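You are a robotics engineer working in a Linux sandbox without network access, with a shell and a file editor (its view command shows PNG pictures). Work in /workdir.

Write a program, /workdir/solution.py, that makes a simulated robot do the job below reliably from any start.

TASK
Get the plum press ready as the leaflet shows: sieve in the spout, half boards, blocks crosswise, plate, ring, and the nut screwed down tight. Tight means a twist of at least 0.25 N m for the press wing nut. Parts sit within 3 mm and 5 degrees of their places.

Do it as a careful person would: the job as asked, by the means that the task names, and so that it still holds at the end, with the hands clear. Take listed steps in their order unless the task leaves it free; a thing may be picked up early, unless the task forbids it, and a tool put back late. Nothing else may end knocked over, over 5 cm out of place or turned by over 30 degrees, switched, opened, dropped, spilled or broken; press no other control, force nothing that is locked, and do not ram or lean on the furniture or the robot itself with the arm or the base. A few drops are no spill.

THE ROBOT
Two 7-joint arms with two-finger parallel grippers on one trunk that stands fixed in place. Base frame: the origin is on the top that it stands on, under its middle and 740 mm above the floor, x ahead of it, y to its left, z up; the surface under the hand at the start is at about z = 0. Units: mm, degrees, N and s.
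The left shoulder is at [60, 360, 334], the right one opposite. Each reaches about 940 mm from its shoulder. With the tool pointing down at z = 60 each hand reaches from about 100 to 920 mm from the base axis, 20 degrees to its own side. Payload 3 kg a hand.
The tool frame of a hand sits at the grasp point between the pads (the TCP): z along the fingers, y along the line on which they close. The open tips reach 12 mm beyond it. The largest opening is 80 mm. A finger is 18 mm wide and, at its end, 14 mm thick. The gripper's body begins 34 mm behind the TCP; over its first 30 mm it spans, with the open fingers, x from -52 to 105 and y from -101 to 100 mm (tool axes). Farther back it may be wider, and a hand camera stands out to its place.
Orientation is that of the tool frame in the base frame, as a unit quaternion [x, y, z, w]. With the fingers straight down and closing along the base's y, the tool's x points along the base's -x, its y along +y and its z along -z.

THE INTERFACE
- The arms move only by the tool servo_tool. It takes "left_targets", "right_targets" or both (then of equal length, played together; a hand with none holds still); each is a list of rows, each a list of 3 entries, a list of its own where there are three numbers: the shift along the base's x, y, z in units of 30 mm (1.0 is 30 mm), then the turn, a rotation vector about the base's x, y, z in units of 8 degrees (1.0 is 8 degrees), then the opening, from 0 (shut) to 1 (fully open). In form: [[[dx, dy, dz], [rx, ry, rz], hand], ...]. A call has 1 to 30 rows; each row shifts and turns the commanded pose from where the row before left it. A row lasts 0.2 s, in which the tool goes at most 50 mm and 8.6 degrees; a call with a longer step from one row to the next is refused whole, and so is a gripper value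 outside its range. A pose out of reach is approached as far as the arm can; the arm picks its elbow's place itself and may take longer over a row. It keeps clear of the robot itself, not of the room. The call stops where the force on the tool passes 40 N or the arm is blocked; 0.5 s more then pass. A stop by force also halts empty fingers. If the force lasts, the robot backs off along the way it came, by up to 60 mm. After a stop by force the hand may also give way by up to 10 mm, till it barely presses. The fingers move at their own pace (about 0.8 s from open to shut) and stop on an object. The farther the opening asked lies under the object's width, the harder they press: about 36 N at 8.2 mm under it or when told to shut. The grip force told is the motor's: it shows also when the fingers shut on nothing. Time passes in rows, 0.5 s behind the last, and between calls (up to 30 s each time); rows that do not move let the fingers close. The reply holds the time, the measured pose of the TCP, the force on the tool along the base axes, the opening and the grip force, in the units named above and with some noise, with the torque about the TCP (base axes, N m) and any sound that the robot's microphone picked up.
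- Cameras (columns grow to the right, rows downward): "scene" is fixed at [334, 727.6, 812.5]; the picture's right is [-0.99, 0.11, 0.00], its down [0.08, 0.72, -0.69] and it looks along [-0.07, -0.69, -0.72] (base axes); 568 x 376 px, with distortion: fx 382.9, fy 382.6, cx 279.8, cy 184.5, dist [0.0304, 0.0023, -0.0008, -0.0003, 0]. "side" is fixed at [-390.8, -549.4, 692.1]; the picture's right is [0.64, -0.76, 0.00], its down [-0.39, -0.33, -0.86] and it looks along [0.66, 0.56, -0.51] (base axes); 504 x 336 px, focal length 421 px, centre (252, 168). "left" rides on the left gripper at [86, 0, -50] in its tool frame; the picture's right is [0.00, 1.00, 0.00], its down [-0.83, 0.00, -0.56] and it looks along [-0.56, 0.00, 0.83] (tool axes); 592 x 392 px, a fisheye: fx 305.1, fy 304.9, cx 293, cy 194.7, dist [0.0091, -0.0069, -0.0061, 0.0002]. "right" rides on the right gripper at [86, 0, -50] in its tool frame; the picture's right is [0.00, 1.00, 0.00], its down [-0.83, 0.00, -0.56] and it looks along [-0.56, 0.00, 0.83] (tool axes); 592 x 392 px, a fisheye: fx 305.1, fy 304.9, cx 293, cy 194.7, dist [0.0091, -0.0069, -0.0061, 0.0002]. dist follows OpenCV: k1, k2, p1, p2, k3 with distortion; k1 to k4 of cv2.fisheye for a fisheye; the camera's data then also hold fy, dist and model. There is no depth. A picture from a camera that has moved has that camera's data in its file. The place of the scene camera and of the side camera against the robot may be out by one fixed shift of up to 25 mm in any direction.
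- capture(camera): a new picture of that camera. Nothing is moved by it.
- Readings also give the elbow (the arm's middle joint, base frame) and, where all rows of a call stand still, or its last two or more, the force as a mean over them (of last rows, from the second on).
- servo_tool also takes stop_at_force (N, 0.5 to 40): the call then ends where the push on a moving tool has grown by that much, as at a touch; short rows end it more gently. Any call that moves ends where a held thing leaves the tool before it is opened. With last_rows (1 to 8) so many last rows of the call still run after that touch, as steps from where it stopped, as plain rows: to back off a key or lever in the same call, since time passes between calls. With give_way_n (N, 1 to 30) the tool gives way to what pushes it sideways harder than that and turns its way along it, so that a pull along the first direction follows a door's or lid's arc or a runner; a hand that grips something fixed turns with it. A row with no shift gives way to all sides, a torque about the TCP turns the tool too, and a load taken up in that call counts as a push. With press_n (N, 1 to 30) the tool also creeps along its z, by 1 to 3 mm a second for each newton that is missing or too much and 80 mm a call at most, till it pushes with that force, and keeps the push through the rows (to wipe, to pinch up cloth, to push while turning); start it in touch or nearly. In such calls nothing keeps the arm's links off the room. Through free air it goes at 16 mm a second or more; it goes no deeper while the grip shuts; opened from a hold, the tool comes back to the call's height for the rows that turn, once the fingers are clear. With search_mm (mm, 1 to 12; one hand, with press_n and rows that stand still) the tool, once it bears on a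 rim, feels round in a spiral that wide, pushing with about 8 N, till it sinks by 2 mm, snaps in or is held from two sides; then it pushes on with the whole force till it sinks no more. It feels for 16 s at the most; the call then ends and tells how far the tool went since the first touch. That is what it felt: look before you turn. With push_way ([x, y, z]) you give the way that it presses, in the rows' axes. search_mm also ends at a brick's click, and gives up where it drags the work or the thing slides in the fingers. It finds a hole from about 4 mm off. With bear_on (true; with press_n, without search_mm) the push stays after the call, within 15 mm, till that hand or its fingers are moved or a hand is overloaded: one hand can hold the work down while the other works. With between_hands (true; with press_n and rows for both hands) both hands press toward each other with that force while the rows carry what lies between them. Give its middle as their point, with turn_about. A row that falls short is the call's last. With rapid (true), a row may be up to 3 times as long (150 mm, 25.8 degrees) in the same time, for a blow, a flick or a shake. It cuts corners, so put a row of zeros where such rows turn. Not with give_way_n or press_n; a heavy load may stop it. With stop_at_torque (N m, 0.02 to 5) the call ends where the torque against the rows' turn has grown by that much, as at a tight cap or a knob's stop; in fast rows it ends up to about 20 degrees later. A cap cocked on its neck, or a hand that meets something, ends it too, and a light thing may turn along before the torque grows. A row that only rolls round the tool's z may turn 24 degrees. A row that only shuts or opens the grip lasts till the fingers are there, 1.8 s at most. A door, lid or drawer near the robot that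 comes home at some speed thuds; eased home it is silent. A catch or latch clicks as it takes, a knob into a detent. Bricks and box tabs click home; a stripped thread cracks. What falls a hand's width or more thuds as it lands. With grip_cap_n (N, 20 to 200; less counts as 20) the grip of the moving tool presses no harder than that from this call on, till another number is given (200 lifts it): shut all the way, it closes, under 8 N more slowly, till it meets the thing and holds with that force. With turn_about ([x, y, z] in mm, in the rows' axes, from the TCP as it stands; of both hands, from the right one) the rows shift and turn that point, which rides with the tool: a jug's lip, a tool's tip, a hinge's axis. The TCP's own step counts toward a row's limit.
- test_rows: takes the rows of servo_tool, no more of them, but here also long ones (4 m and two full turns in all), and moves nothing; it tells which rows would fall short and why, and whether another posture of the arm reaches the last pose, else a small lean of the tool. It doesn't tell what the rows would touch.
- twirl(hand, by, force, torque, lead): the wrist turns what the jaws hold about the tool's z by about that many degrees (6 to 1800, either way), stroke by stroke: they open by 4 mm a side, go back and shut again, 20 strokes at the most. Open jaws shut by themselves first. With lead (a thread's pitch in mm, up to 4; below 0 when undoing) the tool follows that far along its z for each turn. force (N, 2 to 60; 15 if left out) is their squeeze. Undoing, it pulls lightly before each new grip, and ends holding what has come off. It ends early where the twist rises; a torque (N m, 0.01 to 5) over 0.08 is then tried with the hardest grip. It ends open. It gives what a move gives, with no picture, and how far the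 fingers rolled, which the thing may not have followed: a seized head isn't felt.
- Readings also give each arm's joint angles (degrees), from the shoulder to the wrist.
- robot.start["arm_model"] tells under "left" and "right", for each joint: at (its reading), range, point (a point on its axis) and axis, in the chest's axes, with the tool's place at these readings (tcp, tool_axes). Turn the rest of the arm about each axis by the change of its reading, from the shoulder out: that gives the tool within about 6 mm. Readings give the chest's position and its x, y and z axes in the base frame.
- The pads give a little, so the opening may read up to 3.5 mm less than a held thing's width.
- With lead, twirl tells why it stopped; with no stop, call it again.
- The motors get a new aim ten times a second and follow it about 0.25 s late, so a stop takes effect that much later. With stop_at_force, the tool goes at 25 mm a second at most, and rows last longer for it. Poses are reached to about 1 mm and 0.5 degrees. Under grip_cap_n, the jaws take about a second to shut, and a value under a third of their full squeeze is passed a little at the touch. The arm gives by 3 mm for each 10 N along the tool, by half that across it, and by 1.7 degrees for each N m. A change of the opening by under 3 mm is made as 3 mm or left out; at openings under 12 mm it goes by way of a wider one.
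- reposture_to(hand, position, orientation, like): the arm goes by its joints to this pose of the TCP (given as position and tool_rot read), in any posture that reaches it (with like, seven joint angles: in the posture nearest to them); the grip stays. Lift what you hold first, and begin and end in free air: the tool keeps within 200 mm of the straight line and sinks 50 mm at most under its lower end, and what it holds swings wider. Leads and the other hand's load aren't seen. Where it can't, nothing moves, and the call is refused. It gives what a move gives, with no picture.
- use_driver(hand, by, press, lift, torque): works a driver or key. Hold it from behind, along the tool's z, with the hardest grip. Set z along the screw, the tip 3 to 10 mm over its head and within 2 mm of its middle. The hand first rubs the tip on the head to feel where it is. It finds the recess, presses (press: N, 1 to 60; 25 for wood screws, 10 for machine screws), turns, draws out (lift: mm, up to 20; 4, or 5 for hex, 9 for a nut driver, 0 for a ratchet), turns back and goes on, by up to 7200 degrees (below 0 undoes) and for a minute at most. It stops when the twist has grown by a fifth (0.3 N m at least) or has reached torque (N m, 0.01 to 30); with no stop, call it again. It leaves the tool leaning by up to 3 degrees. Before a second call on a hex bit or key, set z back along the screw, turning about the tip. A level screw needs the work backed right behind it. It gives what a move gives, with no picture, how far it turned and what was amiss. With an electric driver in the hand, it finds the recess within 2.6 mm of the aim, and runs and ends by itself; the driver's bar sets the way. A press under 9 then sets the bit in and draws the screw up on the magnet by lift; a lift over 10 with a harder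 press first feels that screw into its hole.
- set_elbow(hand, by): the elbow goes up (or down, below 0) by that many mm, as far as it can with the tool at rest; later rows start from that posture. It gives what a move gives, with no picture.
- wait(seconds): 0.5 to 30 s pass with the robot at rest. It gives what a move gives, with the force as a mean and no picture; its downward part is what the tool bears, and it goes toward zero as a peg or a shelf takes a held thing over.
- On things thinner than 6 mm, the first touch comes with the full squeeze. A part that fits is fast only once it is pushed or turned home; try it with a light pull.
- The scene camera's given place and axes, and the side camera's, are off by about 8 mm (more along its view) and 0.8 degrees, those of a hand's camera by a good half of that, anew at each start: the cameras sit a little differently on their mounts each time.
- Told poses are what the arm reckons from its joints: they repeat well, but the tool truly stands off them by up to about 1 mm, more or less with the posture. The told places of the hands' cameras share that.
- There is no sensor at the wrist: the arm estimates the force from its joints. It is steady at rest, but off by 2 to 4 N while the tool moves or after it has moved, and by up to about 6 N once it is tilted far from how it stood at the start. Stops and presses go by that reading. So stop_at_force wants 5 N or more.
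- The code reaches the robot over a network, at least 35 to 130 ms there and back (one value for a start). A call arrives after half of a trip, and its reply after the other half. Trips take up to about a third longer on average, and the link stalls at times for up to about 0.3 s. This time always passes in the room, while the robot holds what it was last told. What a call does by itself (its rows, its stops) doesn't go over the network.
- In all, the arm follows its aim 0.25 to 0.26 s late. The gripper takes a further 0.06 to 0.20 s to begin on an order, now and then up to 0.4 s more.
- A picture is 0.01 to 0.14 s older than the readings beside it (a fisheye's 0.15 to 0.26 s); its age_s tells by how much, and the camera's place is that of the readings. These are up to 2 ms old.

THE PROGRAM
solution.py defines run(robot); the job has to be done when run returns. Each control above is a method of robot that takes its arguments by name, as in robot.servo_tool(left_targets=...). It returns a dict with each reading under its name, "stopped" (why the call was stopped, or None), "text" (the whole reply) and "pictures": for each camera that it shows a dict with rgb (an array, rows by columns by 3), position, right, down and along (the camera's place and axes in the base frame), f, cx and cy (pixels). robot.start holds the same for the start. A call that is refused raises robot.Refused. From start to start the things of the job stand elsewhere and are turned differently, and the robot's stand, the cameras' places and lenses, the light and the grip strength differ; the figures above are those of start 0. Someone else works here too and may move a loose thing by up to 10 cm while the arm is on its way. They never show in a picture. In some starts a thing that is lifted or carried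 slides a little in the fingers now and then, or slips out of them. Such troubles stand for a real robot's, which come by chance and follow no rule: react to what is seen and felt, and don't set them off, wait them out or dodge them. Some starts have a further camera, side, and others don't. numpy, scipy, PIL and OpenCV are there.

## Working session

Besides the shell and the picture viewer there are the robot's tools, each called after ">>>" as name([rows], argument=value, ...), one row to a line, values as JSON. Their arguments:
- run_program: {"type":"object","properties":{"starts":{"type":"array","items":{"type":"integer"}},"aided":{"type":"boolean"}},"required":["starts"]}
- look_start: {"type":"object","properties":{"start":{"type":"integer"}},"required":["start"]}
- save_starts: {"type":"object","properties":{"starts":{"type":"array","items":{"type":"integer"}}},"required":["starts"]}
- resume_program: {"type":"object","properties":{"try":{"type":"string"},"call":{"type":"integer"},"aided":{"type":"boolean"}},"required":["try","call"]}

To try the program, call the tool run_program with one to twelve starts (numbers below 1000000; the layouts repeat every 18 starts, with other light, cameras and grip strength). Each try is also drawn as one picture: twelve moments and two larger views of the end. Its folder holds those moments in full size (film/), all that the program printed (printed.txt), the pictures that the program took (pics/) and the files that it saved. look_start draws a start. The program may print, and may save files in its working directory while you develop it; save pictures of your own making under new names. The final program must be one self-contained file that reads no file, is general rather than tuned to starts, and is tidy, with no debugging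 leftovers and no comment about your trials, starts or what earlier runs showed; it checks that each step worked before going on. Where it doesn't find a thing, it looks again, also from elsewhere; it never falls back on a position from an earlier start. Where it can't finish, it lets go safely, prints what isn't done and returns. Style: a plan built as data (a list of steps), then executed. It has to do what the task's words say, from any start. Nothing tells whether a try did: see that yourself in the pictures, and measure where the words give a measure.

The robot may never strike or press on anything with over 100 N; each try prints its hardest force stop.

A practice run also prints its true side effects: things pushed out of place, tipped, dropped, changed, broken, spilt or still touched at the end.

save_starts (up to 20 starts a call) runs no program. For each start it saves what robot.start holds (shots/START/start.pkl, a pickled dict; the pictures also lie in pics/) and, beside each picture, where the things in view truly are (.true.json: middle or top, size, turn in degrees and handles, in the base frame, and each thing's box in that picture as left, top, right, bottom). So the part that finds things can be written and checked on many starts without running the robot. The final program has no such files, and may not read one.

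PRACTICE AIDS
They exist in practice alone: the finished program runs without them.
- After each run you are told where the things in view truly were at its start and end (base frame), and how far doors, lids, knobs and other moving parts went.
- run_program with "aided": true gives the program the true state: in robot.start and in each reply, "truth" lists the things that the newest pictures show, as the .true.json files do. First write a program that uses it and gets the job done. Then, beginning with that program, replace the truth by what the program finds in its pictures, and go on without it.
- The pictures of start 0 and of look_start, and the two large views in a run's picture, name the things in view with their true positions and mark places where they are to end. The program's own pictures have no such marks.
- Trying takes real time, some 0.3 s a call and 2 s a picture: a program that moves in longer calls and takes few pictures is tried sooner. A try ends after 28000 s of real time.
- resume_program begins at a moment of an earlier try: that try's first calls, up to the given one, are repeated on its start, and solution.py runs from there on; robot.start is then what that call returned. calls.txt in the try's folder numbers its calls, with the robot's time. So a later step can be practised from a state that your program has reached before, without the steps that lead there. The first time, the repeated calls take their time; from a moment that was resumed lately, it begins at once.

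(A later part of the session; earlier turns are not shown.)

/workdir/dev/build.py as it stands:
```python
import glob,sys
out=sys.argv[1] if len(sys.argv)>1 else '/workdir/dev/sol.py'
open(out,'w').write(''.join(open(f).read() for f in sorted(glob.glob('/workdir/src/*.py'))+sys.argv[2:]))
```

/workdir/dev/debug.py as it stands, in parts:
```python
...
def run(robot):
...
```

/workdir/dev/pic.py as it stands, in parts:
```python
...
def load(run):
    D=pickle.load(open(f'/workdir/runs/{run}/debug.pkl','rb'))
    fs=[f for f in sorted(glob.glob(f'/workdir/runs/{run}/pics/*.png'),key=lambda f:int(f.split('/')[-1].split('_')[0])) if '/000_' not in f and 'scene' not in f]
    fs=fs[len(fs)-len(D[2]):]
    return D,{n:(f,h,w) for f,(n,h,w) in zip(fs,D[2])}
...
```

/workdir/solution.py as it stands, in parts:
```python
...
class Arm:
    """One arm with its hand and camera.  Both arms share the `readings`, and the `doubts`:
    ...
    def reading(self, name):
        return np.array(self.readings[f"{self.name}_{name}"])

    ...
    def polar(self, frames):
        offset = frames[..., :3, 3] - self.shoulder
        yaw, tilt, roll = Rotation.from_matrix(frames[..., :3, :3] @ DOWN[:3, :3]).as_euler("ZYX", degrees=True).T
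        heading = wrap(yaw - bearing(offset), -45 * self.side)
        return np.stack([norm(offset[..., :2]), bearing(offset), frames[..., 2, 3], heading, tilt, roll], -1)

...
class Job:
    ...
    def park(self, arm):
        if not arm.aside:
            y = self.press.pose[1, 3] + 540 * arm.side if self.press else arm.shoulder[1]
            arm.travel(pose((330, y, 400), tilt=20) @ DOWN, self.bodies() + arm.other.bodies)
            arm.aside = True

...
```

```bash
cd /workdir && cat tmp/d1.txt tmp/d2.txt | cut -c1-200; pgrep -af dry.py
```

```text
0 OK 396 39 44r 14l 38r 24l 24l 24l 24l 24r 24l !!REGRASP 24l 36r 34r 58r
1 OK 405 93 44r 38r 38r !!REGRASP 14r 24l 24l 24l 24l 24l DRAGr 24r !!REGRASP 24r 36r 34r 58l
2 OK 386 97 44r 38r 38r 24l 24l 24l 24l 24r !!REGRASP 24r DRAGl 24l 36r 34r 58r
3 OK 369 26 44r 38r 14l !!REGRASP 38l 24l 24l 24l 24l 24l 24r 36r 34r 58r
4 OK 380 43 44r 38r 14r !!REGRASP 38r 24l 24l 24l 24l 24l 24l !!REGRASP 24l 36r 34r 58r
5 OK 370 27 44r 14l 14l !!REGRASP 38l 24l 24l 24l 24l 24l 24r 36r 34r 58r
6 OK 365 104 44r 14l 14r 24l 24l 24l 24l DRAGl 24l DRAGl 24l 36r 34r 58r
7 OK 401 132 44r 38r 14r 24l 24l 24l 24r !!REGRASP 24r DRAGr 24l DRAGl 24l 36r 34r 58r
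9 OK 359 37 44r 14r 14r !!REGRASP 14r 24l 24l 24l 24l 24l 24r 36r 34r 58r
10 OK 355 21 44r 14l 38r 24l 24l 24l 24l 24l 24r 36r 34r 58r
11 OK 341 57 44r 38r DRAGr 14r 24l 24l 24l 24l 24l 24l 36r 34r 58r
12 OK 348 22 44r 38r 38r 24l 24l 24l 24l 24r 24r 36r 34r 58r
13 OK 366 70 44r 14r 14r 24l 24l 24l 24l 24l DRAGr 24l 36r 34r 58r
14 OK 412 142 44r 38r 38r 24l 24l 24l 24l 24r !!REGRASP 24r !!block can't be got at DRAGr 24l 36r 34r 58l
15 OK 389 60 44r 38r 14l !!REGRASP 14r 24l 24l 24l 24l 24r DRAGl 24l 36r 34r 58r
16 OK 410 76 44r 14l 38l !!REGRASP 38l 24l 24l 24l 24l 24l !!REGRASP 24l 24l 36r 34r 58r
17 OK 352 67 44r 38r 14r 24l 24l 24l 24l 24l DRAGr 24l 36r 34r 58r
```

```bash
cd /workdir && cmp solution.py tmp/clean_v1.py && grep -c "_say\|debug" solution.py; tail -22 solution.py
```

```text
0
    Step("nut on the spindle", "fit_part", "nut", (0, 0, 274.3), 0, (ABOVE,)),
    Step("nut screwed down tight", "tighten", "nut", (0, 0, 264)),
    Step("hands clear", "clear"),
]


def run(robot):
    job, setbacks = Job(robot, PLAN), Counter()
    troubles = (Setback, robot.Refused, ValueError)
    while job.todo:
        step = job.todo[0]
        try:
            job.done[step] = getattr(job, step.action)(step)
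        except troubles as setback:
            print(f"{step.title}: {setback}")
            setbacks[step] += 1
            if setbacks[step] == ATTEMPTS or isinstance(setback, Hopeless):
                with suppress(*troubles):
                    job.clear(step)
                print("Not done:", "; ".join(step.title for step in job.todo))
                return
    print("The press is ready.")
```

>>> run_program(starts=[130,131,132,133,134,135,136,137,138])

```text
start 130: the program ran to its end; ended at 868 s after 529 calls; force stops 0; side effects: none; picture: runs/031_start130/film.png
truly, at the start (base frame, mm): half board middle [230.0, -96.0, 14.0], turned -126.0 degrees; half board middle [402.0, -123.0, 14.0], turned -99.0 degrees; notched block middle [271.0, 218.0, 11.0], turned 25.0 degrees; notched block middle [252.0, 302.0, 11.0], turned -4.0 degrees; notched block middle [284.0, 395.0, 11.0], turned -31.0 degrees; notched block middle [497.0, 121.0, 11.0], turned 18.0 degrees; notched block middle [419.0, 213.0, 11.0], turned -7.0 degrees; notched block middle [426.0, 364.0, 11.0], turned 23.0 degrees; pressure plate middle [218.0, -278.0, 11.0], turned -95.0 degrees; thrust ring middle [434.0, -306.0, 5.0], turned -57.0 degrees; juice sieve middle [510.0, -222.0, 15.0], turned -93.0 degrees; press wing nut middle [530.0, -105.0, 12.0], turned -54.0 degrees; press leaflet middle [632.0, 393.0, 133.0], turned -98.0 degrees
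truly, at the end (base frame, mm): half board middle [318.0, 50.0, 178.0], turned 90.0 degrees; half board middle [382.0, 51.0, 178.0], turned -90.0 degrees; notched block middle [351.0, 18.0, 223.0], turned 0.0 degrees; notched block middle [350.0, 17.0, 189.0], turned 0.0 degrees; notched block middle [350.0, 81.0, 189.0], turned 0.0 degrees; notched block middle [351.0, 82.0, 223.0], turned 0.0 degrees; notched block middle [318.0, 50.0, 206.0], turned -90.0 degrees; notched block middle [382.0, 50.0, 206.0], turned -90.0 degrees; pressure plate middle [351.0, 50.0, 244.0], turned -65.0 degrees; thrust ring middle [350.0, 50.0, 259.0], turned -13.0 degrees; juice sieve middle [233.0, 50.0, 99.0], turned 26.0 degrees; press wing nut middle [350.0, 50.0, 276.0], turned -30.0 degrees
near half board: the part had to change its hold
layer 3, block 2: the part had to change its hold
The press is ready.

start 131: the program ran to its end; ended at 794 s after 503 calls; force stops 0; side effects: none; picture: runs/031_start131/film.png
truly, at the start (base frame, mm): half board middle [178.0, -127.0, 14.0], turned -89.0 degrees; half board middle [312.0, -180.0, 14.0], turned -87.0 degrees; notched block middle [214.0, 93.0, 11.0], turned -10.0 degrees; notched block middle [203.0, 166.0, 11.0], turned -18.0 degrees; notched block middle [207.0, 259.0, 11.0], turned -22.0 degrees; notched block middle [394.0, 114.0, 11.0], turned 14.0 degrees; notched block middle [355.0, 213.0, 11.0], turned -4.0 degrees; notched block middle [368.0, 322.0, 11.0], turned 18.0 degrees; pressure plate middle [222.0, -374.0, 11.0], turned -109.0 degrees; thrust ring middle [369.0, -309.0, 5.0], turned -72.0 degrees; juice sieve middle [394.0, -200.0, 15.0], turned -103.0 degrees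; press wing nut middle [479.0, -135.0, 12.0], turned -89.0 degrees; press leaflet middle [645.0, 360.0, 133.0], turned -104.0 degrees
truly, at the end (base frame, mm): half board middle [318.0, 1.0, 178.0], turned 89.0 degrees; half board middle [381.0, 0.0, 178.0], turned -90.0 degrees; notched block middle [350.0, 32.0, 223.0], turned -180.0 degrees; notched block middle [318.0, 0.0, 206.0], turned -90.0 degrees; notched block middle [383.0, 0.0, 206.0], turned -90.0 degrees; notched block middle [350.0, -32.0, 223.0], turned 0.0 degrees; notched block middle [350.0, 32.0, 189.0], turned 0.0 degrees; notched block middle [350.0, -32.0, 189.0], turned 0.0 degrees; pressure plate middle [350.0, 0.0, 244.0], turned -48.0 degrees; thrust ring middle [349.0, 0.0, 259.0], turned -27.0 degrees; juice sieve middle [233.0, 0.0, 99.0], turned 61.0 degrees; press wing nut middle [350.0, 0.0, 276.0], turned -29.0 degrees
near half board: the part had to change its hold
The press is ready.

start 132: the program ran to its end; ended at 828 s after 498 calls; force stops 0; side effects: none; picture: runs/031_start132/film.png
truly, at the start (base frame, mm): half board middle [216.0, 2.0, 14.0], turned -99.0 degrees; half board middle [336.0, -24.0, 14.0], turned -63.0 degrees; notched block middle [221.0, 306.0, 11.0], turned 10.0 degrees; notched block middle [239.0, 380.0, 11.0], turned -5.0 degrees; notched block middle [281.0, 500.0, 11.0], turned -33.0 degrees; notched block middle [411.0, 325.0, 11.0], turned -23.0 degrees; notched block middle [397.0, 400.0, 11.0], turned -6.0 degrees; notched block middle [410.0, 474.0, 11.0], turned 6.0 degrees; pressure plate middle [131.0, -160.0, 11.0], turned -118.0 degrees; thrust ring middle [258.0, -179.0, 5.0], turned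 -94.0 degrees; juice sieve middle [330.0, -165.0, 15.0], turned -98.0 degrees; press wing nut middle [451.0, -45.0, 12.0], turned -77.0 degrees
truly, at the end (base frame, mm): half board middle [382.0, 149.0, 178.0], turned -91.0 degrees; half board middle [319.0, 150.0, 178.0], turned 90.0 degrees; notched block middle [350.0, 182.0, 223.0], turned 0.0 degrees; notched block middle [350.0, 182.0, 189.0], turned 0.0 degrees; notched block middle [318.0, 149.0, 206.0], turned -90.0 degrees; notched block middle [350.0, 118.0, 223.0], turned -1.0 degrees; notched block middle [350.0, 118.0, 189.0], turned 0.0 degrees; notched block middle [381.0, 150.0, 206.0], turned -90.0 degrees; pressure plate middle [350.0, 149.0, 244.0], turned -73.0 degrees; thrust ring middle [350.0, 150.0, 259.0], turned -79.0 degrees; juice sieve middle [233.0, 150.0, 99.0], turned 52.0 degrees; press wing nut middle [350.0, 150.0, 275.0], turned -138.0 degrees
layer 3, block 1: the block had to be drawn into the open
layer 3, block 2: the block had to be drawn into the open
layer 3, block 2: the block has shifted
The press is ready.

start 133: the program ran to its end; ended at 1833 s after 917 calls; force stops 0; side effects: none; picture: runs/031_start133/film.png
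truly, at the start (base frame, mm): half board middle [145.0, 31.0, 14.0], turned -58.0 degrees; half board middle [445.0, 11.0, 14.0], turned -98.0 degrees; notched block middle [187.0, 254.0, 11.0], turned 31.0 degrees; notched block middle [279.0, 337.0, 11.0], turned -15.0 degrees; notched block middle [221.0, 398.0, 11.0], turned -1.0 degrees; notched block middle [409.0, 285.0, 11.0], turned -18.0 degrees; notched block middle [384.0, 398.0, 11.0], turned 4.0 degrees; notched block middle [381.0, 483.0, 11.0], turned 19.0 degrees; pressure plate middle [143.0, -163.0, 11.0], turned -78.0 degrees; thrust ring middle [292.0, -139.0, 5.0], turned -108.0 degrees; juice sieve middle [442.0, -154.0, 15.0], turned -89.0 degrees; press wing nut middle [561.0, 98.0, 12.0], turned -94.0 degrees; press leaflet middle [650.0, 465.0, 133.0], turned -102.0 degrees
truly, at the end (base frame, mm): half board middle [319.0, 150.0, 178.0], turned 90.0 degrees; half board middle [382.0, 149.0, 178.0], turned -90.0 degrees; notched block middle [350.0, 118.0, 223.0], turned 0.0 degrees; notched block middle [318.0, 150.0, 206.0], turned -90.0 degrees; notched block middle [383.0, 150.0, 206.0], turned -90.0 degrees; notched block middle [409.0, 285.0, 11.0], turned -18.0 degrees; notched block middle [351.0, 182.0, 189.0], turned 0.0 degrees; notched block middle [350.0, 118.0, 189.0], turned 0.0 degrees; pressure plate middle [143.0, -163.0, 11.0], turned -78.0 degrees; thrust ring middle [292.0, -139.0, 5.0], turned -108.0 degrees; juice sieve middle [233.0, 150.0, 99.0], turned 31.0 degrees; press wing nut middle [561.0, 98.0, 12.0], turned -94.0 degrees; enamel beaker middle [233.0, 150.0, 26.0], turned -90.0 degrees
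far half board: the board is not where it was
layer 2, block 2: the part had to change its hold
layer 3, block 1: the right arm was held up: stopped in row 11 (right hand): the arm was blocked (forearm on something outside); the commanded pose is now the measured one
layer 3, block 1: the right arm was held up: stopped in row 6 (right hand): the arm was blocked; the commanded pose is now the measured one
layer 3, block 1: the block can't be got at
layer 3, block 1: the block can't be got at
layer 3, block 1: the block had to be drawn into the open
layer 3, block 1: the part had to change its hold
layer 3, block 2: the block can't be got at
layer 3, block 2: the block can't be got at
layer 3, block 2: the block can't be got at
layer 3, block 2: the block can't be got at
layer 3, block 2: the block can't be got at
layer 3, block 2: the block can't be got at
layer 3, block 2: the block can't be got at
layer 3, block 2: the block can't be got at
layer 3, block 2: the block can't be got at
layer 3, block 2: the block can't be got at
layer 3, block 2: the block can't be got at
layer 3, block 2: the block can't be got at
layer 3, block 2: the block can't be got at
layer 3, block 2: the block can't be got at
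layer 3, block 2: the block can't be got at
layer 3, block 2: the block can't be got at
layer 3, block 2: the block can't be got at
layer 3, block 2: the block can't be got at
layer 3, block 2: the block can't be got at
layer 3, block 2: the block can't be got at
layer 3, block 2: the block can't be got at
layer 3, block 2: the block can't be got at
layer 3, block 2: the block can't be got at
layer 3, block 2: the block can't be got at
Not done: layer 3, block 2; plate; ring; nut on the spindle; nut screwed down tight; hands clear

start 134: the program ran to its end; ended at 724 s after 466 calls; force stops 0; side effects: none; picture: runs/031_start134/film.png
truly, at the start (base frame, mm): half board middle [198.0, -227.0, 14.0], turned -98.0 degrees; half board middle [304.0, -229.0, 14.0], turned -117.0 degrees; notched block middle [219.0, 60.0, 11.0], turned -26.0 degrees; notched block middle [172.0, 184.0, 11.0], turned -11.0 degrees; notched block middle [269.0, 278.0, 11.0], turned -19.0 degrees; notched block middle [404.0, 76.0, 11.0], turned 24.0 degrees; notched block middle [318.0, 173.0, 11.0], turned 14.0 degrees; notched block middle [421.0, 274.0, 11.0], turned 4.0 degrees; pressure plate middle [231.0, -380.0, 11.0], turned -80.0 degrees; thrust ring middle [414.0, -246.0, 5.0], turned -99.0 degrees; juice sieve middle [551.0, -332.0, 15.0], turned -79.0 degrees; press wing nut middle [495.0, -246.0, 12.0], turned -91.0 degrees; press leaflet middle [618.0, 265.0, 133.0], turned -81.0 degrees
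truly, at the end (base frame, mm): half board middle [319.0, -51.0, 178.0], turned 90.0 degrees; half board middle [381.0, -50.0, 178.0], turned -90.0 degrees; notched block middle [350.0, -18.0, 223.0], turned 180.0 degrees; notched block middle [350.0, -83.0, 223.0], turned 0.0 degrees; notched block middle [318.0, -50.0, 206.0], turned -90.0 degrees; notched block middle [350.0, -17.0, 189.0], turned 0.0 degrees; notched block middle [350.0, -82.0, 189.0], turned 0.0 degrees; notched block middle [383.0, -51.0, 206.0], turned -90.0 degrees; pressure plate middle [350.0, -50.0, 244.0], turned -20.0 degrees; thrust ring middle [350.0, -50.0, 259.0], turned -39.0 degrees; juice sieve middle [233.0, -51.0, 99.0], turned 100.0 degrees; press wing nut middle [350.0, -50.0, 276.0], turned -29.0 degrees
The press is ready.

start 135: the program ran to its end; ended at 849 s after 547 calls; force stops 0; side effects: none; picture: runs/031_start135/film.png
truly, at the start (base frame, mm): half board middle [127.0, -208.0, 14.0], turned -118.0 degrees; half board middle [247.0, -169.0, 14.0], turned -84.0 degrees; notched block middle [235.0, 113.0, 11.0], turned -9.0 degrees; notched block middle [194.0, 203.0, 11.0], turned 1.0 degrees; notched block middle [249.0, 260.0, 11.0], turned 18.0 degrees; notched block middle [360.0, 116.0, 11.0], turned 15.0 degrees; notched block middle [372.0, 192.0, 11.0], turned -12.0 degrees; notched block middle [395.0, 279.0, 11.0], turned -25.0 degrees; pressure plate middle [274.0, -439.0, 11.0], turned -87.0 degrees; thrust ring middle [455.0, -270.0, 5.0], turned -125.0 degrees; juice sieve middle [343.0, -206.0, 15.0], turned -102.0 degrees; press wing nut middle [558.0, -172.0, 12.0], turned -86.0 degrees; press leaflet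 middle [640.0, 271.0, 133.0], turned -71.0 degrees
truly, at the end (base frame, mm): half board middle [381.0, -50.0, 178.0], turned -90.0 degrees; half board middle [319.0, -50.0, 178.0], turned 90.0 degrees; notched block middle [349.0, -17.0, 223.0], turned 180.0 degrees; notched block middle [382.0, -50.0, 206.0], turned -90.0 degrees; notched block middle [350.0, -18.0, 189.0], turned 0.0 degrees; notched block middle [350.0, -82.0, 223.0], turned 0.0 degrees; notched block middle [318.0, -50.0, 206.0], turned -90.0 degrees; notched block middle [350.0, -84.0, 189.0], turned 0.0 degrees; pressure plate middle [350.0, -50.0, 244.0], turned -14.0 degrees; thrust ring middle [350.0, -50.0, 259.0], turned -49.0 degrees; juice sieve middle [232.0, -50.0, 99.0], turned 92.0 degrees; press wing nut middle [350.0, -50.0, 276.0], turned -26.0 degrees
near half board: the part had to change its hold
layer 1, block 1: the block is not where it was
The press is ready.

start 136: the program ran to its end; ended at 821 s after 532 calls; force stops 0; side effects: none; picture: runs/031_start136/film.png
truly, at the start (base frame, mm): half board middle [183.0, -148.0, 14.0], turned -87.0 degrees; half board middle [276.0, -159.0, 14.0], turned -73.0 degrees; notched block middle [234.0, 144.0, 11.0], turned -6.0 degrees; notched block middle [243.0, 210.0, 11.0], turned -8.0 degrees; notched block middle [283.0, 342.0, 11.0], turned 15.0 degrees; notched block middle [421.0, 171.0, 11.0], turned 9.0 degrees; notched block middle [404.0, 237.0, 11.0], turned 2.0 degrees; notched block middle [414.0, 291.0, 11.0], turned 9.0 degrees; pressure plate middle [218.0, -333.0, 11.0], turned -102.0 degrees; thrust ring middle [396.0, -353.0, 5.0], turned -70.0 degrees; juice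 sieve middle [440.0, -207.0, 15.0], turned -81.0 degrees; press wing nut middle [563.0, -72.0, 12.0], turned -90.0 degrees; press leaflet middle [607.0, 331.0, 133.0], turned -96.0 degrees
truly, at the end (base frame, mm): half board middle [318.0, 1.0, 178.0], turned 89.0 degrees; half board middle [381.0, 0.0, 178.0], turned -91.0 degrees; notched block middle [351.0, 33.0, 223.0], turned 180.0 degrees; notched block middle [350.0, -32.0, 223.0], turned 0.0 degrees; notched block middle [351.0, -33.0, 189.0], turned 0.0 degrees; notched block middle [319.0, 0.0, 206.0], turned -90.0 degrees; notched block middle [382.0, 1.0, 206.0], turned -90.0 degrees; notched block middle [351.0, 32.0, 189.0], turned 0.0 degrees; pressure plate middle [350.0, 0.0, 244.0], turned -58.0 degrees; thrust ring middle [351.0, 0.0, 259.0], turned 4.0 degrees; juice sieve middle [233.0, 1.0, 99.0], turned 100.0 degrees; press wing nut middle [350.0, 0.0, 276.0], turned -28.0 degrees
layer 2, block 1: the block is not where it was
The press is ready.

start 137: the program ran to its end; ended at 1114 s after 679 calls; force stops 0; side effects: none; picture: runs/031_start137/film.png
truly, at the start (base frame, mm): half board middle [178.0, -275.0, 14.0], turned -87.0 degrees; half board middle [455.0, -330.0, 14.0], turned -98.0 degrees; notched block middle [376.0, -27.0, 11.0], turned 10.0 degrees; notched block middle [212.0, 62.0, 11.0], turned 9.0 degrees; notched block middle [147.0, 118.0, 11.0], turned -4.0 degrees; notched block middle [404.0, 31.0, 11.0], turned -3.0 degrees; notched block middle [282.0, 113.0, 11.0], turned 2.0 degrees; notched block middle [295.0, 198.0, 11.0], turned 36.0 degrees; pressure plate middle [162.0, -485.0, 11.0], turned -74.0 degrees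; thrust ring middle [318.0, -483.0, 5.0], turned -114.0 degrees; juice sieve middle [370.0, -392.0, 15.0], turned -75.0 degrees; press wing nut middle [573.0, -261.0, 12.0], turned -69.0 degrees; press leaflet middle [623.0, 27.0, 133.0], turned -90.0 degrees
truly, at the end (base frame, mm): half board middle [320.0, -150.0, 178.0], turned 90.0 degrees; half board middle [382.0, -151.0, 178.0], turned -90.0 degrees; notched block middle [349.0, -118.0, 223.0], turned 0.0 degrees; notched block middle [382.0, -151.0, 206.0], turned -90.0 degrees; notched block middle [317.0, -150.0, 206.0], turned -91.0 degrees; notched block middle [349.0, -183.0, 223.0], turned 0.0 degrees; notched block middle [350.0, -118.0, 189.0], turned 0.0 degrees; notched block middle [349.0, -184.0, 189.0], turned 0.0 degrees; pressure plate middle [350.0, -150.0, 244.0], turned 67.0 degrees; thrust ring middle [350.0, -150.0, 259.0], turned -54.0 degrees; juice sieve middle [233.0, -149.0, 99.0], turned 95.0 degrees; press wing nut middle [350.0, -150.0, 276.0], turned 145.0 degrees
near half board: the board had to be drawn into the open
near half board: the board is not where it was
near half board: the board had to be drawn into the open
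nut on the spindle: the nut slipped out of the hand
nut on the spindle: the nut slipped out of the hand
nut on the spindle: the nut slipped out of the hand
nut on the spindle: the part had to change its hold
The press is ready.

start 138: the program ran to its end; ended at 777 s after 517 calls; force stops 0; side effects: none; picture: runs/031_start138/film.png
truly, at the start (base frame, mm): half board middle [176.0, -260.0, 14.0], turned -85.0 degrees; half board middle [296.0, -268.0, 14.0], turned -121.0 degrees; notched block middle [218.0, 69.0, 11.0], turned -14.0 degrees; notched block middle [196.0, 160.0, 11.0], turned 15.0 degrees; notched block middle [225.0, 279.0, 11.0], turned -11.0 degrees; notched block middle [467.0, 124.0, 11.0], turned -11.0 degrees; notched block middle [344.0, 96.0, 11.0], turned -31.0 degrees; notched block middle [437.0, 267.0, 11.0], turned 40.0 degrees; pressure plate middle [283.0, -444.0, 11.0], turned -89.0 degrees; thrust ring middle [478.0, -395.0, 5.0], turned -89.0 degrees; juice sieve middle [480.0, -338.0, 15.0], turned -98.0 degrees; press wing nut middle [447.0, -237.0, 12.0], turned -71.0 degrees; press leaflet middle [668.0, 150.0, 133.0], turned -81.0 degrees
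truly, at the end (base frame, mm): half board middle [319.0, -51.0, 178.0], turned 90.0 degrees; half board middle [381.0, -50.0, 178.0], turned -90.0 degrees; notched block middle [351.0, -82.0, 223.0], turned -180.0 degrees; notched block middle [318.0, -50.0, 206.0], turned -90.0 degrees; notched block middle [350.0, -17.0, 189.0], turned 0.0 degrees; notched block middle [382.0, -50.0, 206.0], turned -90.0 degrees; notched block middle [350.0, -17.0, 223.0], turned 180.0 degrees; notched block middle [350.0, -82.0, 189.0], turned -180.0 degrees; pressure plate middle [349.0, -50.0, 244.0], turned -36.0 degrees; thrust ring middle [350.0, -50.0, 259.0], turned -44.0 degrees; juice sieve middle [232.0, -49.0, 99.0], turned -23.0 degrees; press wing nut middle [350.0, -50.0, 276.0], turned 65.0 degrees
plate: the plate is not where it was
The press is ready.
```

View /workdir/runs/031_start133/film.png

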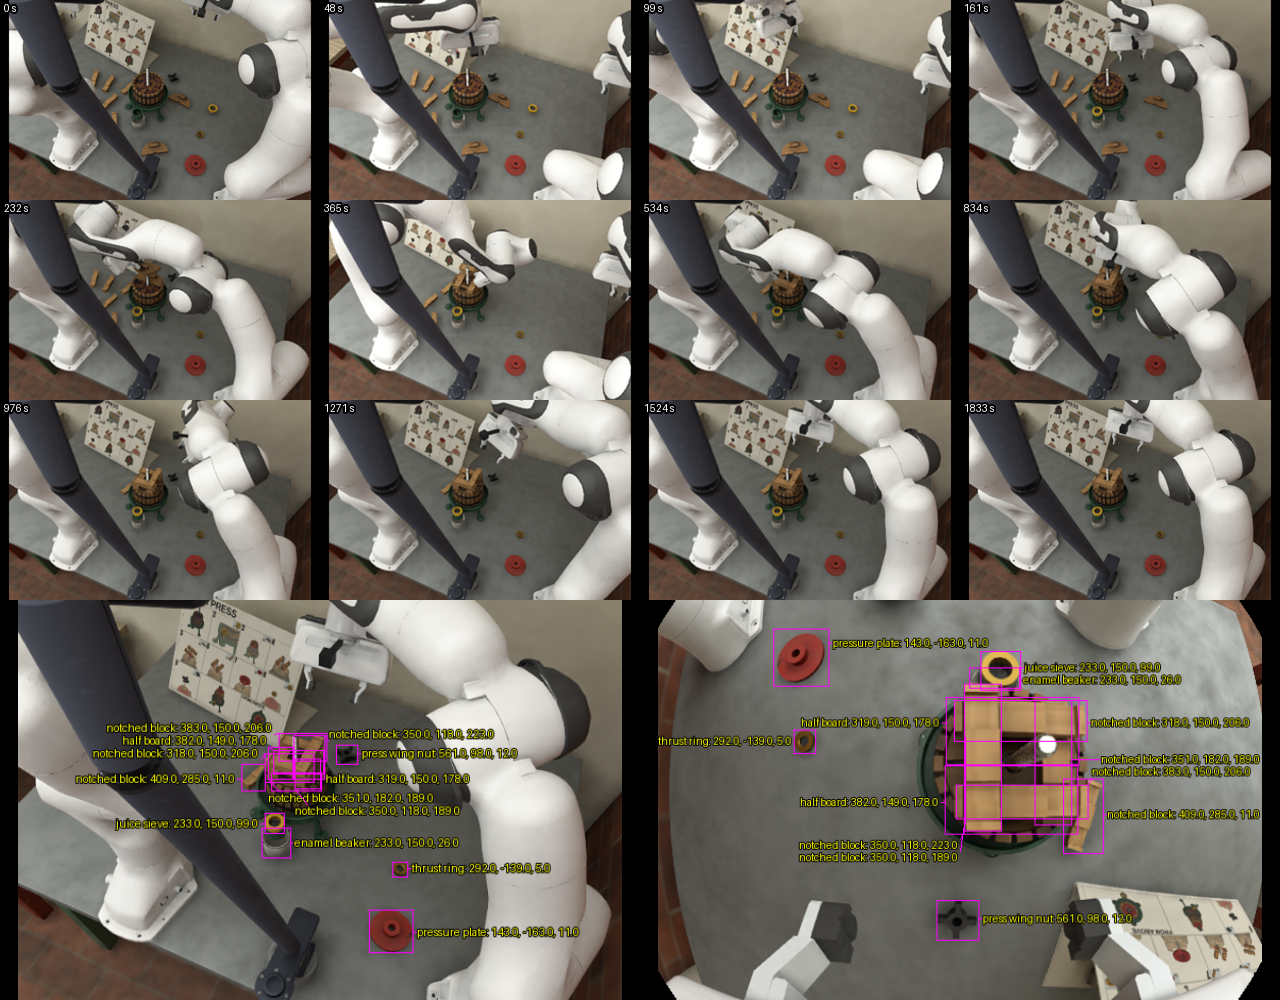

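```bash
cd /workdir && ls runs/031_start133 && grep -n -i "block\|stopp" runs/031_start133/calls.txt | head -20 | cut -c1-250; sed -n 340,346p runs/031_start133/calls.txt | cut -c1-250; cat dev/resume.py; sed -n 31,60p dev/dry.py
```

```text
calls.txt
film
film.png
pics
printed.txt
solution.py
340 537.0 s servo_tool
341 540.1 s servo_tool
342 542.3 s servo_tool
343 544.5 s servo_tool
344 546.6 s servo_tool
345 576.7 s test_rows
346 579.5 s servo_tool
# usage: resume.py run call [experiment.py] : builds solution.py that resumes from the last step mark at or before that call; prints the call to resume from
import sys,pickle,subprocess
run,call=sys.argv[1],int(sys.argv[2])
D=pickle.load(open(f'/workdir/runs/{run}/debug.pkl','rb'))
e=[x for x in D[1] if x[0]<=call][-1]
m=pickle.load(open('/workdir/shots/0/start.pkl','rb'))['arm_model']
open('/workdir/tmp/resume.py','w').write(f'\nARM_MODEL = {m!r}\nRESUME = {pickle.dumps(e)!r}\n')
subprocess.run(['python','/workdir/dev/build.py','/workdir/solution.py','/workdir/dev/debug.py','/workdir/tmp/resume.py']+sys.argv[3:])
print(e[0],e[1])
def world(k):
    W=pickle.load(open('/workdir/tmp/worlds.pkl','rb'))[k]
    r=Fake(k); J=Job(r,PLAN); J.done[PLAN[0]]=None; J.press=Body(PRESS,W[0]); J.leaflet=Body(LEAFLET,W[1]); J.loose=[Part(KINDS[n].shape,p,KINDS[n]) for n,p in W[2]]
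    for a in J.arms: a.aside=False; J.park(a)
    return r,J
def play(r,J,steps,tries=6):
    out=[]; oa=Job.reach; ol=Job.let_go
    def ap(job,arm,tool,o=None,**k):
        if o is not None: r.ww=o-ROOM[0]
        ok=oa(job,arm,tool,o,**k); t=arm.polar(tool)
        if ok and o is not None: out.append(f"{'DRAG' if o==80 else round(r.ww)}:{arm.name[0]} r{t[0]:.0f} h{t[3]:.0f} t{t[4]:.0f}")
        return ok
    def lg(job,arm,*a): t=arm.polar(arm.pose); out[-1]+=f">h{t[3]:.0f} t{t[4]:.0f}"; return ol(job,arm,*a)
    Job.reach=ap; Job.let_go=lg; ok=True
    for st in steps:
        if st.action=='tighten': continue
        for _ in range(tries):
            try: J.done[st]=getattr(J,st.action)(st); break
            except Setback as e:
                if 'had to be drawn' not in str(e): out.append('!!'+str(e).replace('part had to change its hold','REGRASP').replace('the ',''))
        else: ok=False; break
    Job.reach=oa; Job.let_go=ol
    return ok,out
def main(k):
    r,J=world(k); t0=time.time(); ok,out=play(r,J,PLAN[1:])
    short=' '.join(x.split(':')[0]+x.split(':')[1][0] if ':' in x else x for x in out)
    print(k,'OK' if ok else 'FAIL',round(r.t),round(time.time()-t0),' | '.join(out) if len(sys.argv)==2 else short,flush=True)
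if __name__=="__main__":
    for k in sys.argv[1:]: main(int(k))
```

```bash
cd /workdir && python dev/build.py solution.py dev/debug.py
```

```text
(no output)
```

>>> run_program(starts=[133,139,140,141,142,143])

```text
start 133: the program ran to its end; ended at 917 s after 550 calls; force stops 0; side effects: none; picture: runs/032_start133/film.png
truly, at the start (base frame, mm): half board middle [145.0, 31.0, 14.0], turned -58.0 degrees; half board middle [445.0, 11.0, 14.0], turned -98.0 degrees; notched block middle [187.0, 254.0, 11.0], turned 31.0 degrees; notched block middle [279.0, 337.0, 11.0], turned -15.0 degrees; notched block middle [221.0, 398.0, 11.0], turned -1.0 degrees; notched block middle [409.0, 285.0, 11.0], turned -18.0 degrees; notched block middle [384.0, 398.0, 11.0], turned 4.0 degrees; notched block middle [381.0, 483.0, 11.0], turned 19.0 degrees; pressure plate middle [143.0, -163.0, 11.0], turned -78.0 degrees; thrust ring middle [292.0, -139.0, 5.0], turned -108.0 degrees; juice sieve middle [442.0, -154.0, 15.0], turned -89.0 degrees; press wing nut middle [561.0, 98.0, 12.0], turned -94.0 degrees; press leaflet middle [650.0, 465.0, 133.0], turned -102.0 degrees
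truly, at the end (base frame, mm): half board middle [319.0, 150.0, 178.0], turned 90.0 degrees; half board middle [381.0, 150.0, 178.0], turned -90.0 degrees; notched block middle [350.0, 118.0, 223.0], turned 0.0 degrees; notched block middle [318.0, 150.0, 206.0], turned -90.0 degrees; notched block middle [382.0, 150.0, 206.0], turned -90.0 degrees; notched block middle [352.0, 182.0, 223.0], turned 0.0 degrees; notched block middle [350.0, 118.0, 189.0], turned 0.0 degrees; notched block middle [350.0, 181.0, 189.0], turned 0.0 degrees; pressure plate middle [351.0, 150.0, 244.0], turned -63.0 degrees; thrust ring middle [350.0, 149.0, 259.0], turned -108.0 degrees; juice sieve middle [233.0, 150.0, 99.0], turned 31.0 degrees; press wing nut middle [350.0, 150.0, 276.0], turned -30.0 degrees
layer 1, block 1: the block is not where it was
layer 2, block 2: the part had to change its hold
layer 3, block 1: the block had to be drawn into the open
layer 3, block 2: the block had to be drawn into the open
layer 3, block 2: the block has shifted
The press is ready.

start 139: the program ran to its end; ended at 852 s after 490 calls; force stops 0; side effects: none; picture: runs/032_start139/film.png
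truly, at the start (base frame, mm): half board middle [212.0, -234.0, 14.0], turned -89.0 degrees; half board middle [359.0, -216.0, 14.0], turned -65.0 degrees; notched block middle [255.0, 56.0, 11.0], turned 39.0 degrees; notched block middle [249.0, 146.0, 11.0], turned 10.0 degrees; notched block middle [175.0, 232.0, 11.0], turned -19.0 degrees; notched block middle [401.0, 109.0, 11.0], turned -3.0 degrees; notched block middle [395.0, 192.0, 11.0], turned 7.0 degrees; notched block middle [312.0, 289.0, 11.0], turned -17.0 degrees; pressure plate middle [281.0, -403.0, 11.0], turned -114.0 degrees; thrust ring middle [404.0, -398.0, 5.0], turned -64.0 degrees; juice sieve middle [518.0, -338.0, 15.0], turned -108.0 degrees; press wing nut middle [484.0, -232.0, 12.0], turned -67.0 degrees; press leaflet middle [595.0, 218.0, 133.0], turned -94.0 degrees
truly, at the end (base frame, mm): half board middle [381.0, -49.0, 178.0], turned -90.0 degrees; half board middle [319.0, -49.0, 178.0], turned 90.0 degrees; notched block middle [349.0, -18.0, 223.0], turned 0.0 degrees; notched block middle [318.0, -50.0, 206.0], turned -90.0 degrees; notched block middle [349.0, -17.0, 189.0], turned 0.0 degrees; notched block middle [350.0, -82.0, 223.0], turned 0.0 degrees; notched block middle [382.0, -51.0, 206.0], turned -90.0 degrees; notched block middle [349.0, -82.0, 189.0], turned 0.0 degrees; pressure plate middle [349.0, -50.0, 244.0], turned -43.0 degrees; thrust ring middle [350.0, -51.0, 259.0], turned -33.0 degrees; juice sieve middle [233.0, -50.0, 99.0], turned 73.0 degrees; press wing nut middle [350.0, -50.0, 276.0], turned -30.0 degrees
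layer 3, block 2: the block had to be drawn into the open
The press is ready.

start 140: the program ran to its end; ended at 984 s after 534 calls; force stops 0; side effects: none; picture: runs/032_start140/film.png
truly, at the start (base frame, mm): half board middle [248.0, -25.0, 14.0], turned -122.0 degrees; half board middle [357.0, -64.0, 14.0], turned -87.0 degrees; notched block middle [193.0, 248.0, 11.0], turned -29.0 degrees; notched block middle [277.0, 339.0, 11.0], turned -23.0 degrees; notched block middle [217.0, 416.0, 11.0], turned 0.0 degrees; notched block middle [472.0, 205.0, 11.0], turned 25.0 degrees; notched block middle [464.0, 318.0, 11.0], turned -13.0 degrees; notched block middle [377.0, 441.0, 11.0], turned -21.0 degrees; pressure plate middle [159.0, -155.0, 11.0], turned -90.0 degrees; thrust ring middle [288.0, -167.0, 5.0], turned -75.0 degrees; juice sieve middle [463.0, -26.0, 15.0], turned -79.0 degrees; press wing nut middle [471.0, 56.0, 12.0], turned -73.0 degrees; press leaflet middle [666.0, 415.0, 133.0], turned -93.0 degrees
truly, at the end (base frame, mm): half board middle [318.0, 150.0, 178.0], turned 90.0 degrees; half board middle [382.0, 150.0, 178.0], turned -89.0 degrees; notched block middle [349.0, 182.0, 223.0], turned 0.0 degrees; notched block middle [350.0, 118.0, 223.0], turned 0.0 degrees; notched block middle [382.0, 150.0, 206.0], turned -90.0 degrees; notched block middle [318.0, 150.0, 206.0], turned -90.0 degrees; notched block middle [350.0, 183.0, 189.0], turned 0.0 degrees; notched block middle [349.0, 117.0, 189.0], turned 0.0 degrees; pressure plate middle [350.0, 150.0, 244.0], turned -60.0 degrees; thrust ring middle [349.0, 150.0, 259.0], turned -61.0 degrees; juice sieve middle [233.0,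 150.0, 99.0], turned -4.0 degrees; press wing nut middle [350.0, 150.0, 275.0], turned -55.0 degrees
layer 3, block 1: the part had to change its hold
layer 3, block 2: the block can't be got at
layer 3, block 2: the block had to be drawn into the open
layer 3, block 2: the block has shifted
The press is ready.

start 141: the program ran to its end; ended at 960 s after 620 calls; force stops 0; side effects: none; picture: runs/032_start141/film.png
truly, at the start (base frame, mm): half board middle [198.0, -139.0, 14.0], turned -74.0 degrees; half board middle [320.0, -212.0, 14.0], turned -86.0 degrees; notched block middle [187.0, 139.0, 11.0], turned -17.0 degrees; notched block middle [134.0, 221.0, 11.0], turned 25.0 degrees; notched block middle [276.0, 350.0, 11.0], turned 4.0 degrees; notched block middle [319.0, 138.0, 11.0], turned 22.0 degrees; notched block middle [344.0, 235.0, 11.0], turned 0.0 degrees; notched block middle [317.0, 287.0, 11.0], turned -9.0 degrees; pressure plate middle [207.0, -364.0, 11.0], turned -109.0 degrees; thrust ring middle [353.0, -346.0, 5.0], turned -120.0 degrees; juice sieve middle [473.0, -264.0, 15.0], turned -114.0 degrees; press wing nut middle [419.0, -171.0, 12.0], turned -73.0 degrees; press leaflet middle [582.0, 350.0, 133.0], turned -72.0 degrees
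truly, at the end (base frame, mm): half board middle [268.0, 0.0, 178.0], turned 89.0 degrees; half board middle [332.0, 0.0, 178.0], turned -90.0 degrees; notched block middle [301.0, -32.0, 223.0], turned -180.0 degrees; notched block middle [299.0, 32.0, 223.0], turned 0.0 degrees; notched block middle [300.0, -33.0, 189.0], turned 0.0 degrees; notched block middle [300.0, 32.0, 189.0], turned 0.0 degrees; notched block middle [333.0, 1.0, 206.0], turned -90.0 degrees; notched block middle [268.0, 1.0, 206.0], turned -90.0 degrees; pressure plate middle [300.0, -1.0, 244.0], turned -40.0 degrees; thrust ring middle [300.0, -1.0, 259.0], turned -46.0 degrees; juice sieve middle [183.0, 0.0, 99.0], turned 80.0 degrees; press wing nut middle [300.0, 0.0, 275.0], turned -47.0 degrees; press leaflet middle [582.0, 350.0, 133.0], turned -72.0 degrees
near half board: the part had to change its hold
layer 3, block 1: the block slipped out of the hand
layer 3, block 2: the block had to be drawn into the open
plate: the plate slipped out of the hand
ring: the ring is not where it was
The press is ready.

start 142: the program ran to its end; ended at 993 s after 615 calls; force stops 0; side effects: none; picture: runs/032_start142/film.png
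truly, at the start (base frame, mm): half board middle [66.0, -140.0, 14.0], turned -121.0 degrees; half board middle [441.0, -74.0, 14.0], turned -54.0 degrees; notched block middle [165.0, 85.0, 11.0], turned 0.0 degrees; notched block middle [104.0, 132.0, 11.0], turned 0.0 degrees; notched block middle [154.0, 222.0, 11.0], turned 9.0 degrees; notched block middle [402.0, 177.0, 11.0], turned 3.0 degrees; notched block middle [371.0, 238.0, 11.0], turned 4.0 degrees; notched block middle [308.0, 350.0, 11.0], turned -18.0 degrees; pressure plate middle [206.0, -366.0, 11.0], turned -125.0 degrees; thrust ring middle [259.0, -238.0, 5.0], turned -111.0 degrees; juice sieve middle [417.0, -324.0, 15.0], turned -55.0 degrees; press wing nut middle [441.0, -193.0, 12.0], turned -84.0 degrees; press leaflet middle [623.0, 368.0, 133.0], turned -88.0 degrees
truly, at the end (base frame, mm): half board middle [269.0, 0.0, 178.0], turned 91.0 degrees; half board middle [332.0, 0.0, 178.0], turned -90.0 degrees; notched block middle [301.0, 30.0, 223.0], turned -180.0 degrees; notched block middle [300.0, -33.0, 223.0], turned 1.0 degrees; notched block middle [268.0, -1.0, 206.0], turned -90.0 degrees; notched block middle [332.0, -1.0, 206.0], turned -90.0 degrees; notched block middle [300.0, 32.0, 189.0], turned 0.0 degrees; notched block middle [300.0, -32.0, 189.0], turned -1.0 degrees; pressure plate middle [300.0, 0.0, 244.0], turned -49.0 degrees; thrust ring middle [300.0, 0.0, 259.0], turned -37.0 degrees; juice sieve middle [183.0, 0.0, 99.0], turned 125.0 degrees; press wing nut middle [300.0, 0.0, 276.0], turned -26.0 degrees
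near half board: the board was not to be seen in the hand
layer 2, block 1: the block slipped out of the hand
layer 3, block 1: the part had to change its hold
layer 3, block 2: the left arm was held up: stopped in row 5 (left hand): the arm was blocked (arm near the robot's body); the commanded pose is now the measured one
The press is ready.

start 143: the program ran to its end; ended at 835 s after 518 calls; force stops 0; side effects: none; picture: runs/032_start143/film.png
truly, at the start (base frame, mm): half board middle [235.0, -282.0, 14.0], turned -82.0 degrees; half board middle [350.0, -213.0, 14.0], turned -104.0 degrees; notched block middle [254.0, 83.0, 11.0], turned 19.0 degrees; notched block middle [180.0, 171.0, 11.0], turned -22.0 degrees; notched block middle [162.0, 261.0, 11.0], turned 10.0 degrees; notched block middle [407.0, 91.0, 11.0], turned 15.0 degrees; notched block middle [379.0, 173.0, 11.0], turned 30.0 degrees; notched block middle [307.0, 281.0, 11.0], turned -4.0 degrees; pressure plate middle [265.0, -425.0, 11.0], turned -102.0 degrees; thrust ring middle [368.0, -335.0, 5.0], turned -124.0 degrees; juice sieve middle [567.0, -257.0, 15.0], turned -79.0 degrees; press wing nut middle [466.0, -229.0, 12.0], turned -61.0 degrees
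truly, at the end (base frame, mm): half board middle [382.0, -50.0, 178.0], turned -90.0 degrees; half board middle [319.0, -50.0, 178.0], turned 90.0 degrees; notched block middle [349.0, -18.0, 223.0], turned 0.0 degrees; notched block middle [317.0, -50.0, 206.0], turned -90.0 degrees; notched block middle [349.0, -83.0, 223.0], turned -1.0 degrees; notched block middle [382.0, -51.0, 206.0], turned -90.0 degrees; notched block middle [350.0, -18.0, 189.0], turned 0.0 degrees; notched block middle [350.0, -83.0, 189.0], turned 0.0 degrees; pressure plate middle [350.0, -50.0, 244.0], turned -43.0 degrees; thrust ring middle [350.0, -50.0, 259.0], turned -94.0 degrees; juice sieve middle [233.0, -50.0, 99.0], turned 63.0 degrees; press wing nut middle [350.0, -50.0, 276.0], turned 59.0 degrees
layer 3, block 2: the block had to be drawn into the open
layer 3, block 2: the block is not where it was
The press is ready.
```

```bash
cd /workdir && python - <<'E'
import json,glob
L=[l.split() for l in open('runs/031_start133/calls.txt')]
caps=[l for l in L if l[-1]=='capture']
fs=sorted([f for f in glob.glob('runs/031_start133/pics/*.json') if '/000_' not in f],key=lambda f:int(f.split('/')[-1].split('_')[0]))
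print(len(caps),len(fs))
P={}
for c,f in zip(caps,fs[-len(caps):]):
    j=json.load(open(f)); j=j.get('camera',j); P[c[0]]=(f.split('/')[-1],[round(x) for x in j['position']])
s=''
for l in L[296:372]:
    s+=f"{l[0]}@{float(l[1]):.0f}:{l[-1][:5]}{P.get(l[0],'')} "
print(s)
E
grep -h "STOPPED.*block\|held up\|ELBOW" runs/032_*/debug.txt | cut -c1-330; grep -B8 -A6 "can't be got" runs/032_start140/debug.txt | cut -c1-170
```

```text
202 202
297@410:wait 298@411:captu('336_right.json', [194, 358, 98]) 299@441:test_ 300@444:servo 301@448:servo 302@451:servo 303@453:servo 304@454:wait 305@454:captu('344_right.json', [464, -307, 99]) 306@458:servo 307@460:servo 308@461:servo 309@463:servo 310@465:test_ 311@468:servo 312@471:servo 313@472:servo 314@474:wait 315@474:captu('355_right.json', [414, -222, 161]) 316@475:servo 317@477:servo 318@478:servo 319@480:servo 320@481:wait 321@481:captu('361_right.json', [414, -222, 160]) 322@481:test_ 323@485:servo 324@488:servo 325@489:wait 326@489:captu('366_right.json', [319, 140, 411]) 327@493:servo 328@494:wait 329@494:captu('370_right.json', [319, 139, 332]) 330@495:servo 331@496:wait 332@496:captu('373_right.json', [319, 140, 332]) 333@497:servo 334@500:servo 335@501:servo 336@502:servo 337@504:wait 338@504:captu('379_right.json', [319, 140, 355]) 339@534:test_ 340@537:servo 341@540:servo 342@542:servo 343@544:servo 344@547:servo 345@577:test_ 346@580:servo 347@582:servo 348@584:servo 349@586:servo 350@616:test_ 351@619:servo 352@621:servo 353@622:wait 354@622:captu('398_right.json', [219, 235, 440]) 355@622:test_ 356@623:servo 357@624:wait 358@624:captu('402_right.json', [261, 210, 440]) 359@624:test_ 360@625:servo 361@626:wait 362@626:captu('406_right.json', [243, 279, 440]) 363@627:test_ 364@628:servo 365@629:wait 366@629:captu('410_right.json',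 [176, 261, 439]) 367@629:test_ 368@630:servo 369@631:wait 370@631:captu('414_right.json', [192, 192, 440]) 371@661:test_ 372@663:servo 
[42 46]   ELBOW left [ -6. -48.  34. 140.  33.  89.  48.] -> [ 24. -39.  13. 142.  18.  80.  64.] [ 0.3 -0.4  0.8] t: 47.6
[342 612]   ELBOW right [ 20.  44.  56. 134. -53.  26. -35.] -> [ 64.  24.  21. 137.  22.  16. -89.] [0.8 0.  0. ] t: 614.6
[429 747]   ELBOW right [ 42. -49. -35. 141. -19. 102.  21.] -> [ 14. -40. -15. 142.  -8.  98.   5.] [-0.1  0.1 -0.1] t: 748.2
[140 222]   ELBOW right [  86.  -29. -101.  166.   43.    1. -120.] -> [ 108.  -11. -116.  160.   80.   18. -146.] [0.2 0.5 0.1] t: 223.2
[149 238]   ELBOW right [ 88.  35. -85. 156.  62.  40. -52.] -> [ 88.  11. -91. 160.  29.  23. -30.] [ 0.  -0.5  0.2] t: 239.9
[210 318]   ELBOW right [ 40. -46. -46. 133. -31. 105.   2.] -> [-13. -29.  -6. 135. -12.  93. -23.] [ 0.1 -0.2 -0.5] t: 320.3
[431 659]   STOPPED servo_tool stopped in row 5 (left hand): the arm was blocked (arm near the robot's body); the commanded pose is now the measured one [('left', array([140.,  84.,  81.]), array([ 40.,  -4.,  34., 170., -61.,  20., -40.]))]
[432 667] SETBACK Setback("the left arm was held up: stopped in row 5 (left hand): the arm was blocked (arm near the robot's body); the commanded pose is now the measured one")
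[298 474]   jaws 31.4 -> 31.2 F [ 1.7 -0.9  1.1]
[301 478]    fit block  0.91 moved [-0.1 -0.3  0.4 -0.   0.6 -0.1] at [349.9 118.  212.1]  pic 301
[301 478]    fit press  0.89 moved [-0.   0.1 -0.1  0.   0.  -0.1] at [349.9 149.7  -0.1] pic 301 
[301 478]   ERROR block 0.5 [  0.    0.2   0.2   1.1  -0.3 179.7]
[301 478] STEP layer 3, block 2
[301 478]   GRASP 13.0 None
[301 478]   GRASP 8.0 None
[301 478]   FORGET block [193. 247.  11.] tilt 0
[301 478] SETBACK Setback("the block can't be got at")
[301 478] STEP layer 3, block 2
[302 509]   INSPECT [193. 247.  11.] ['block']
[305 515]   jaws 80.0 -> 79.8 F [ 0.2 -0.6  3.1]
[305 515]   travel left [250. -46. 350. -14.  34.  -0.] err [ 0.1 -0.1 -0.3  0.3  0.2 -0.1] q [ 29. -33.  19. 145.   0. 100. -18.]
[309 517]   travel left [298. -49. 350. -11.  34.  -0.] err [-0.3 -0.2 -0.3 -0.1  0.1 -0.1] q [ 28. -24.  21. 137.   0.  98. -15.]
[313 520]   travel left [266. -36. 350. -24.  34.  -0.] err [ 0.2  0.  -0.2 -0.3  0.1  0.1] q [ 26. -31.  15. 144.  -5.  98. -22.]
```

```bash
cd /workdir && python - <<'E'
import pickle,subprocess
D=pickle.load(open('runs/032_start133/debug.pkl','rb'))
e=[x for x in D[1] if x[1]=='layer 3, block 1'][0]
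print(e[0],[(n,p[:3,3].round()) for n,p in e[2]['loose']],e[2]['aside'])
e[2]['aside']=[True,False]; e[2]['asked']=[80,31.4]
m=pickle.load(open('shots/0/start.pkl','rb'))['arm_model']
open('tmp/resume.py','w').write(f'\nARM_MODEL = {m!r}\nRESUME = {pickle.dumps(e)!r}\n')
open('tmp/exp_park.py','w').write('''
def EXPERIMENT(job, step):
    arm = job.arms[1]
    print(arm.polar(arm.pose).round(), arm.reading('joint angles'), arm.reading('elbow'), job.arms[0].reading('position'))
    play = Arm.play
    def each(a, rows, **o):
        r = play(a, rows, **o)
        print(len(rows), a.polar(a.pose).round(), a.reading('joint angles'), a.reading('elbow'), r and r[:80])
        if r: job.robot.capture(camera='scene'); raise _Quit
        return r
    Arm.play = each
    job.park(arm)
    raise _Quit
''')
subprocess.run(['python','dev/build.py','solution.py','dev/debug.py','tmp/resume.py','tmp/exp_park.py'])
E
```

```text
320 [('ring', array([ 292., -138.,   -0.])), ('block', array([187., 254.,  -0.])), ('plate', array([ 144., -164.,    0.])), ('block', array([409., 285.,   0.])), ('nut', array([561.,  97.,  -1.]))] [False, True]
```

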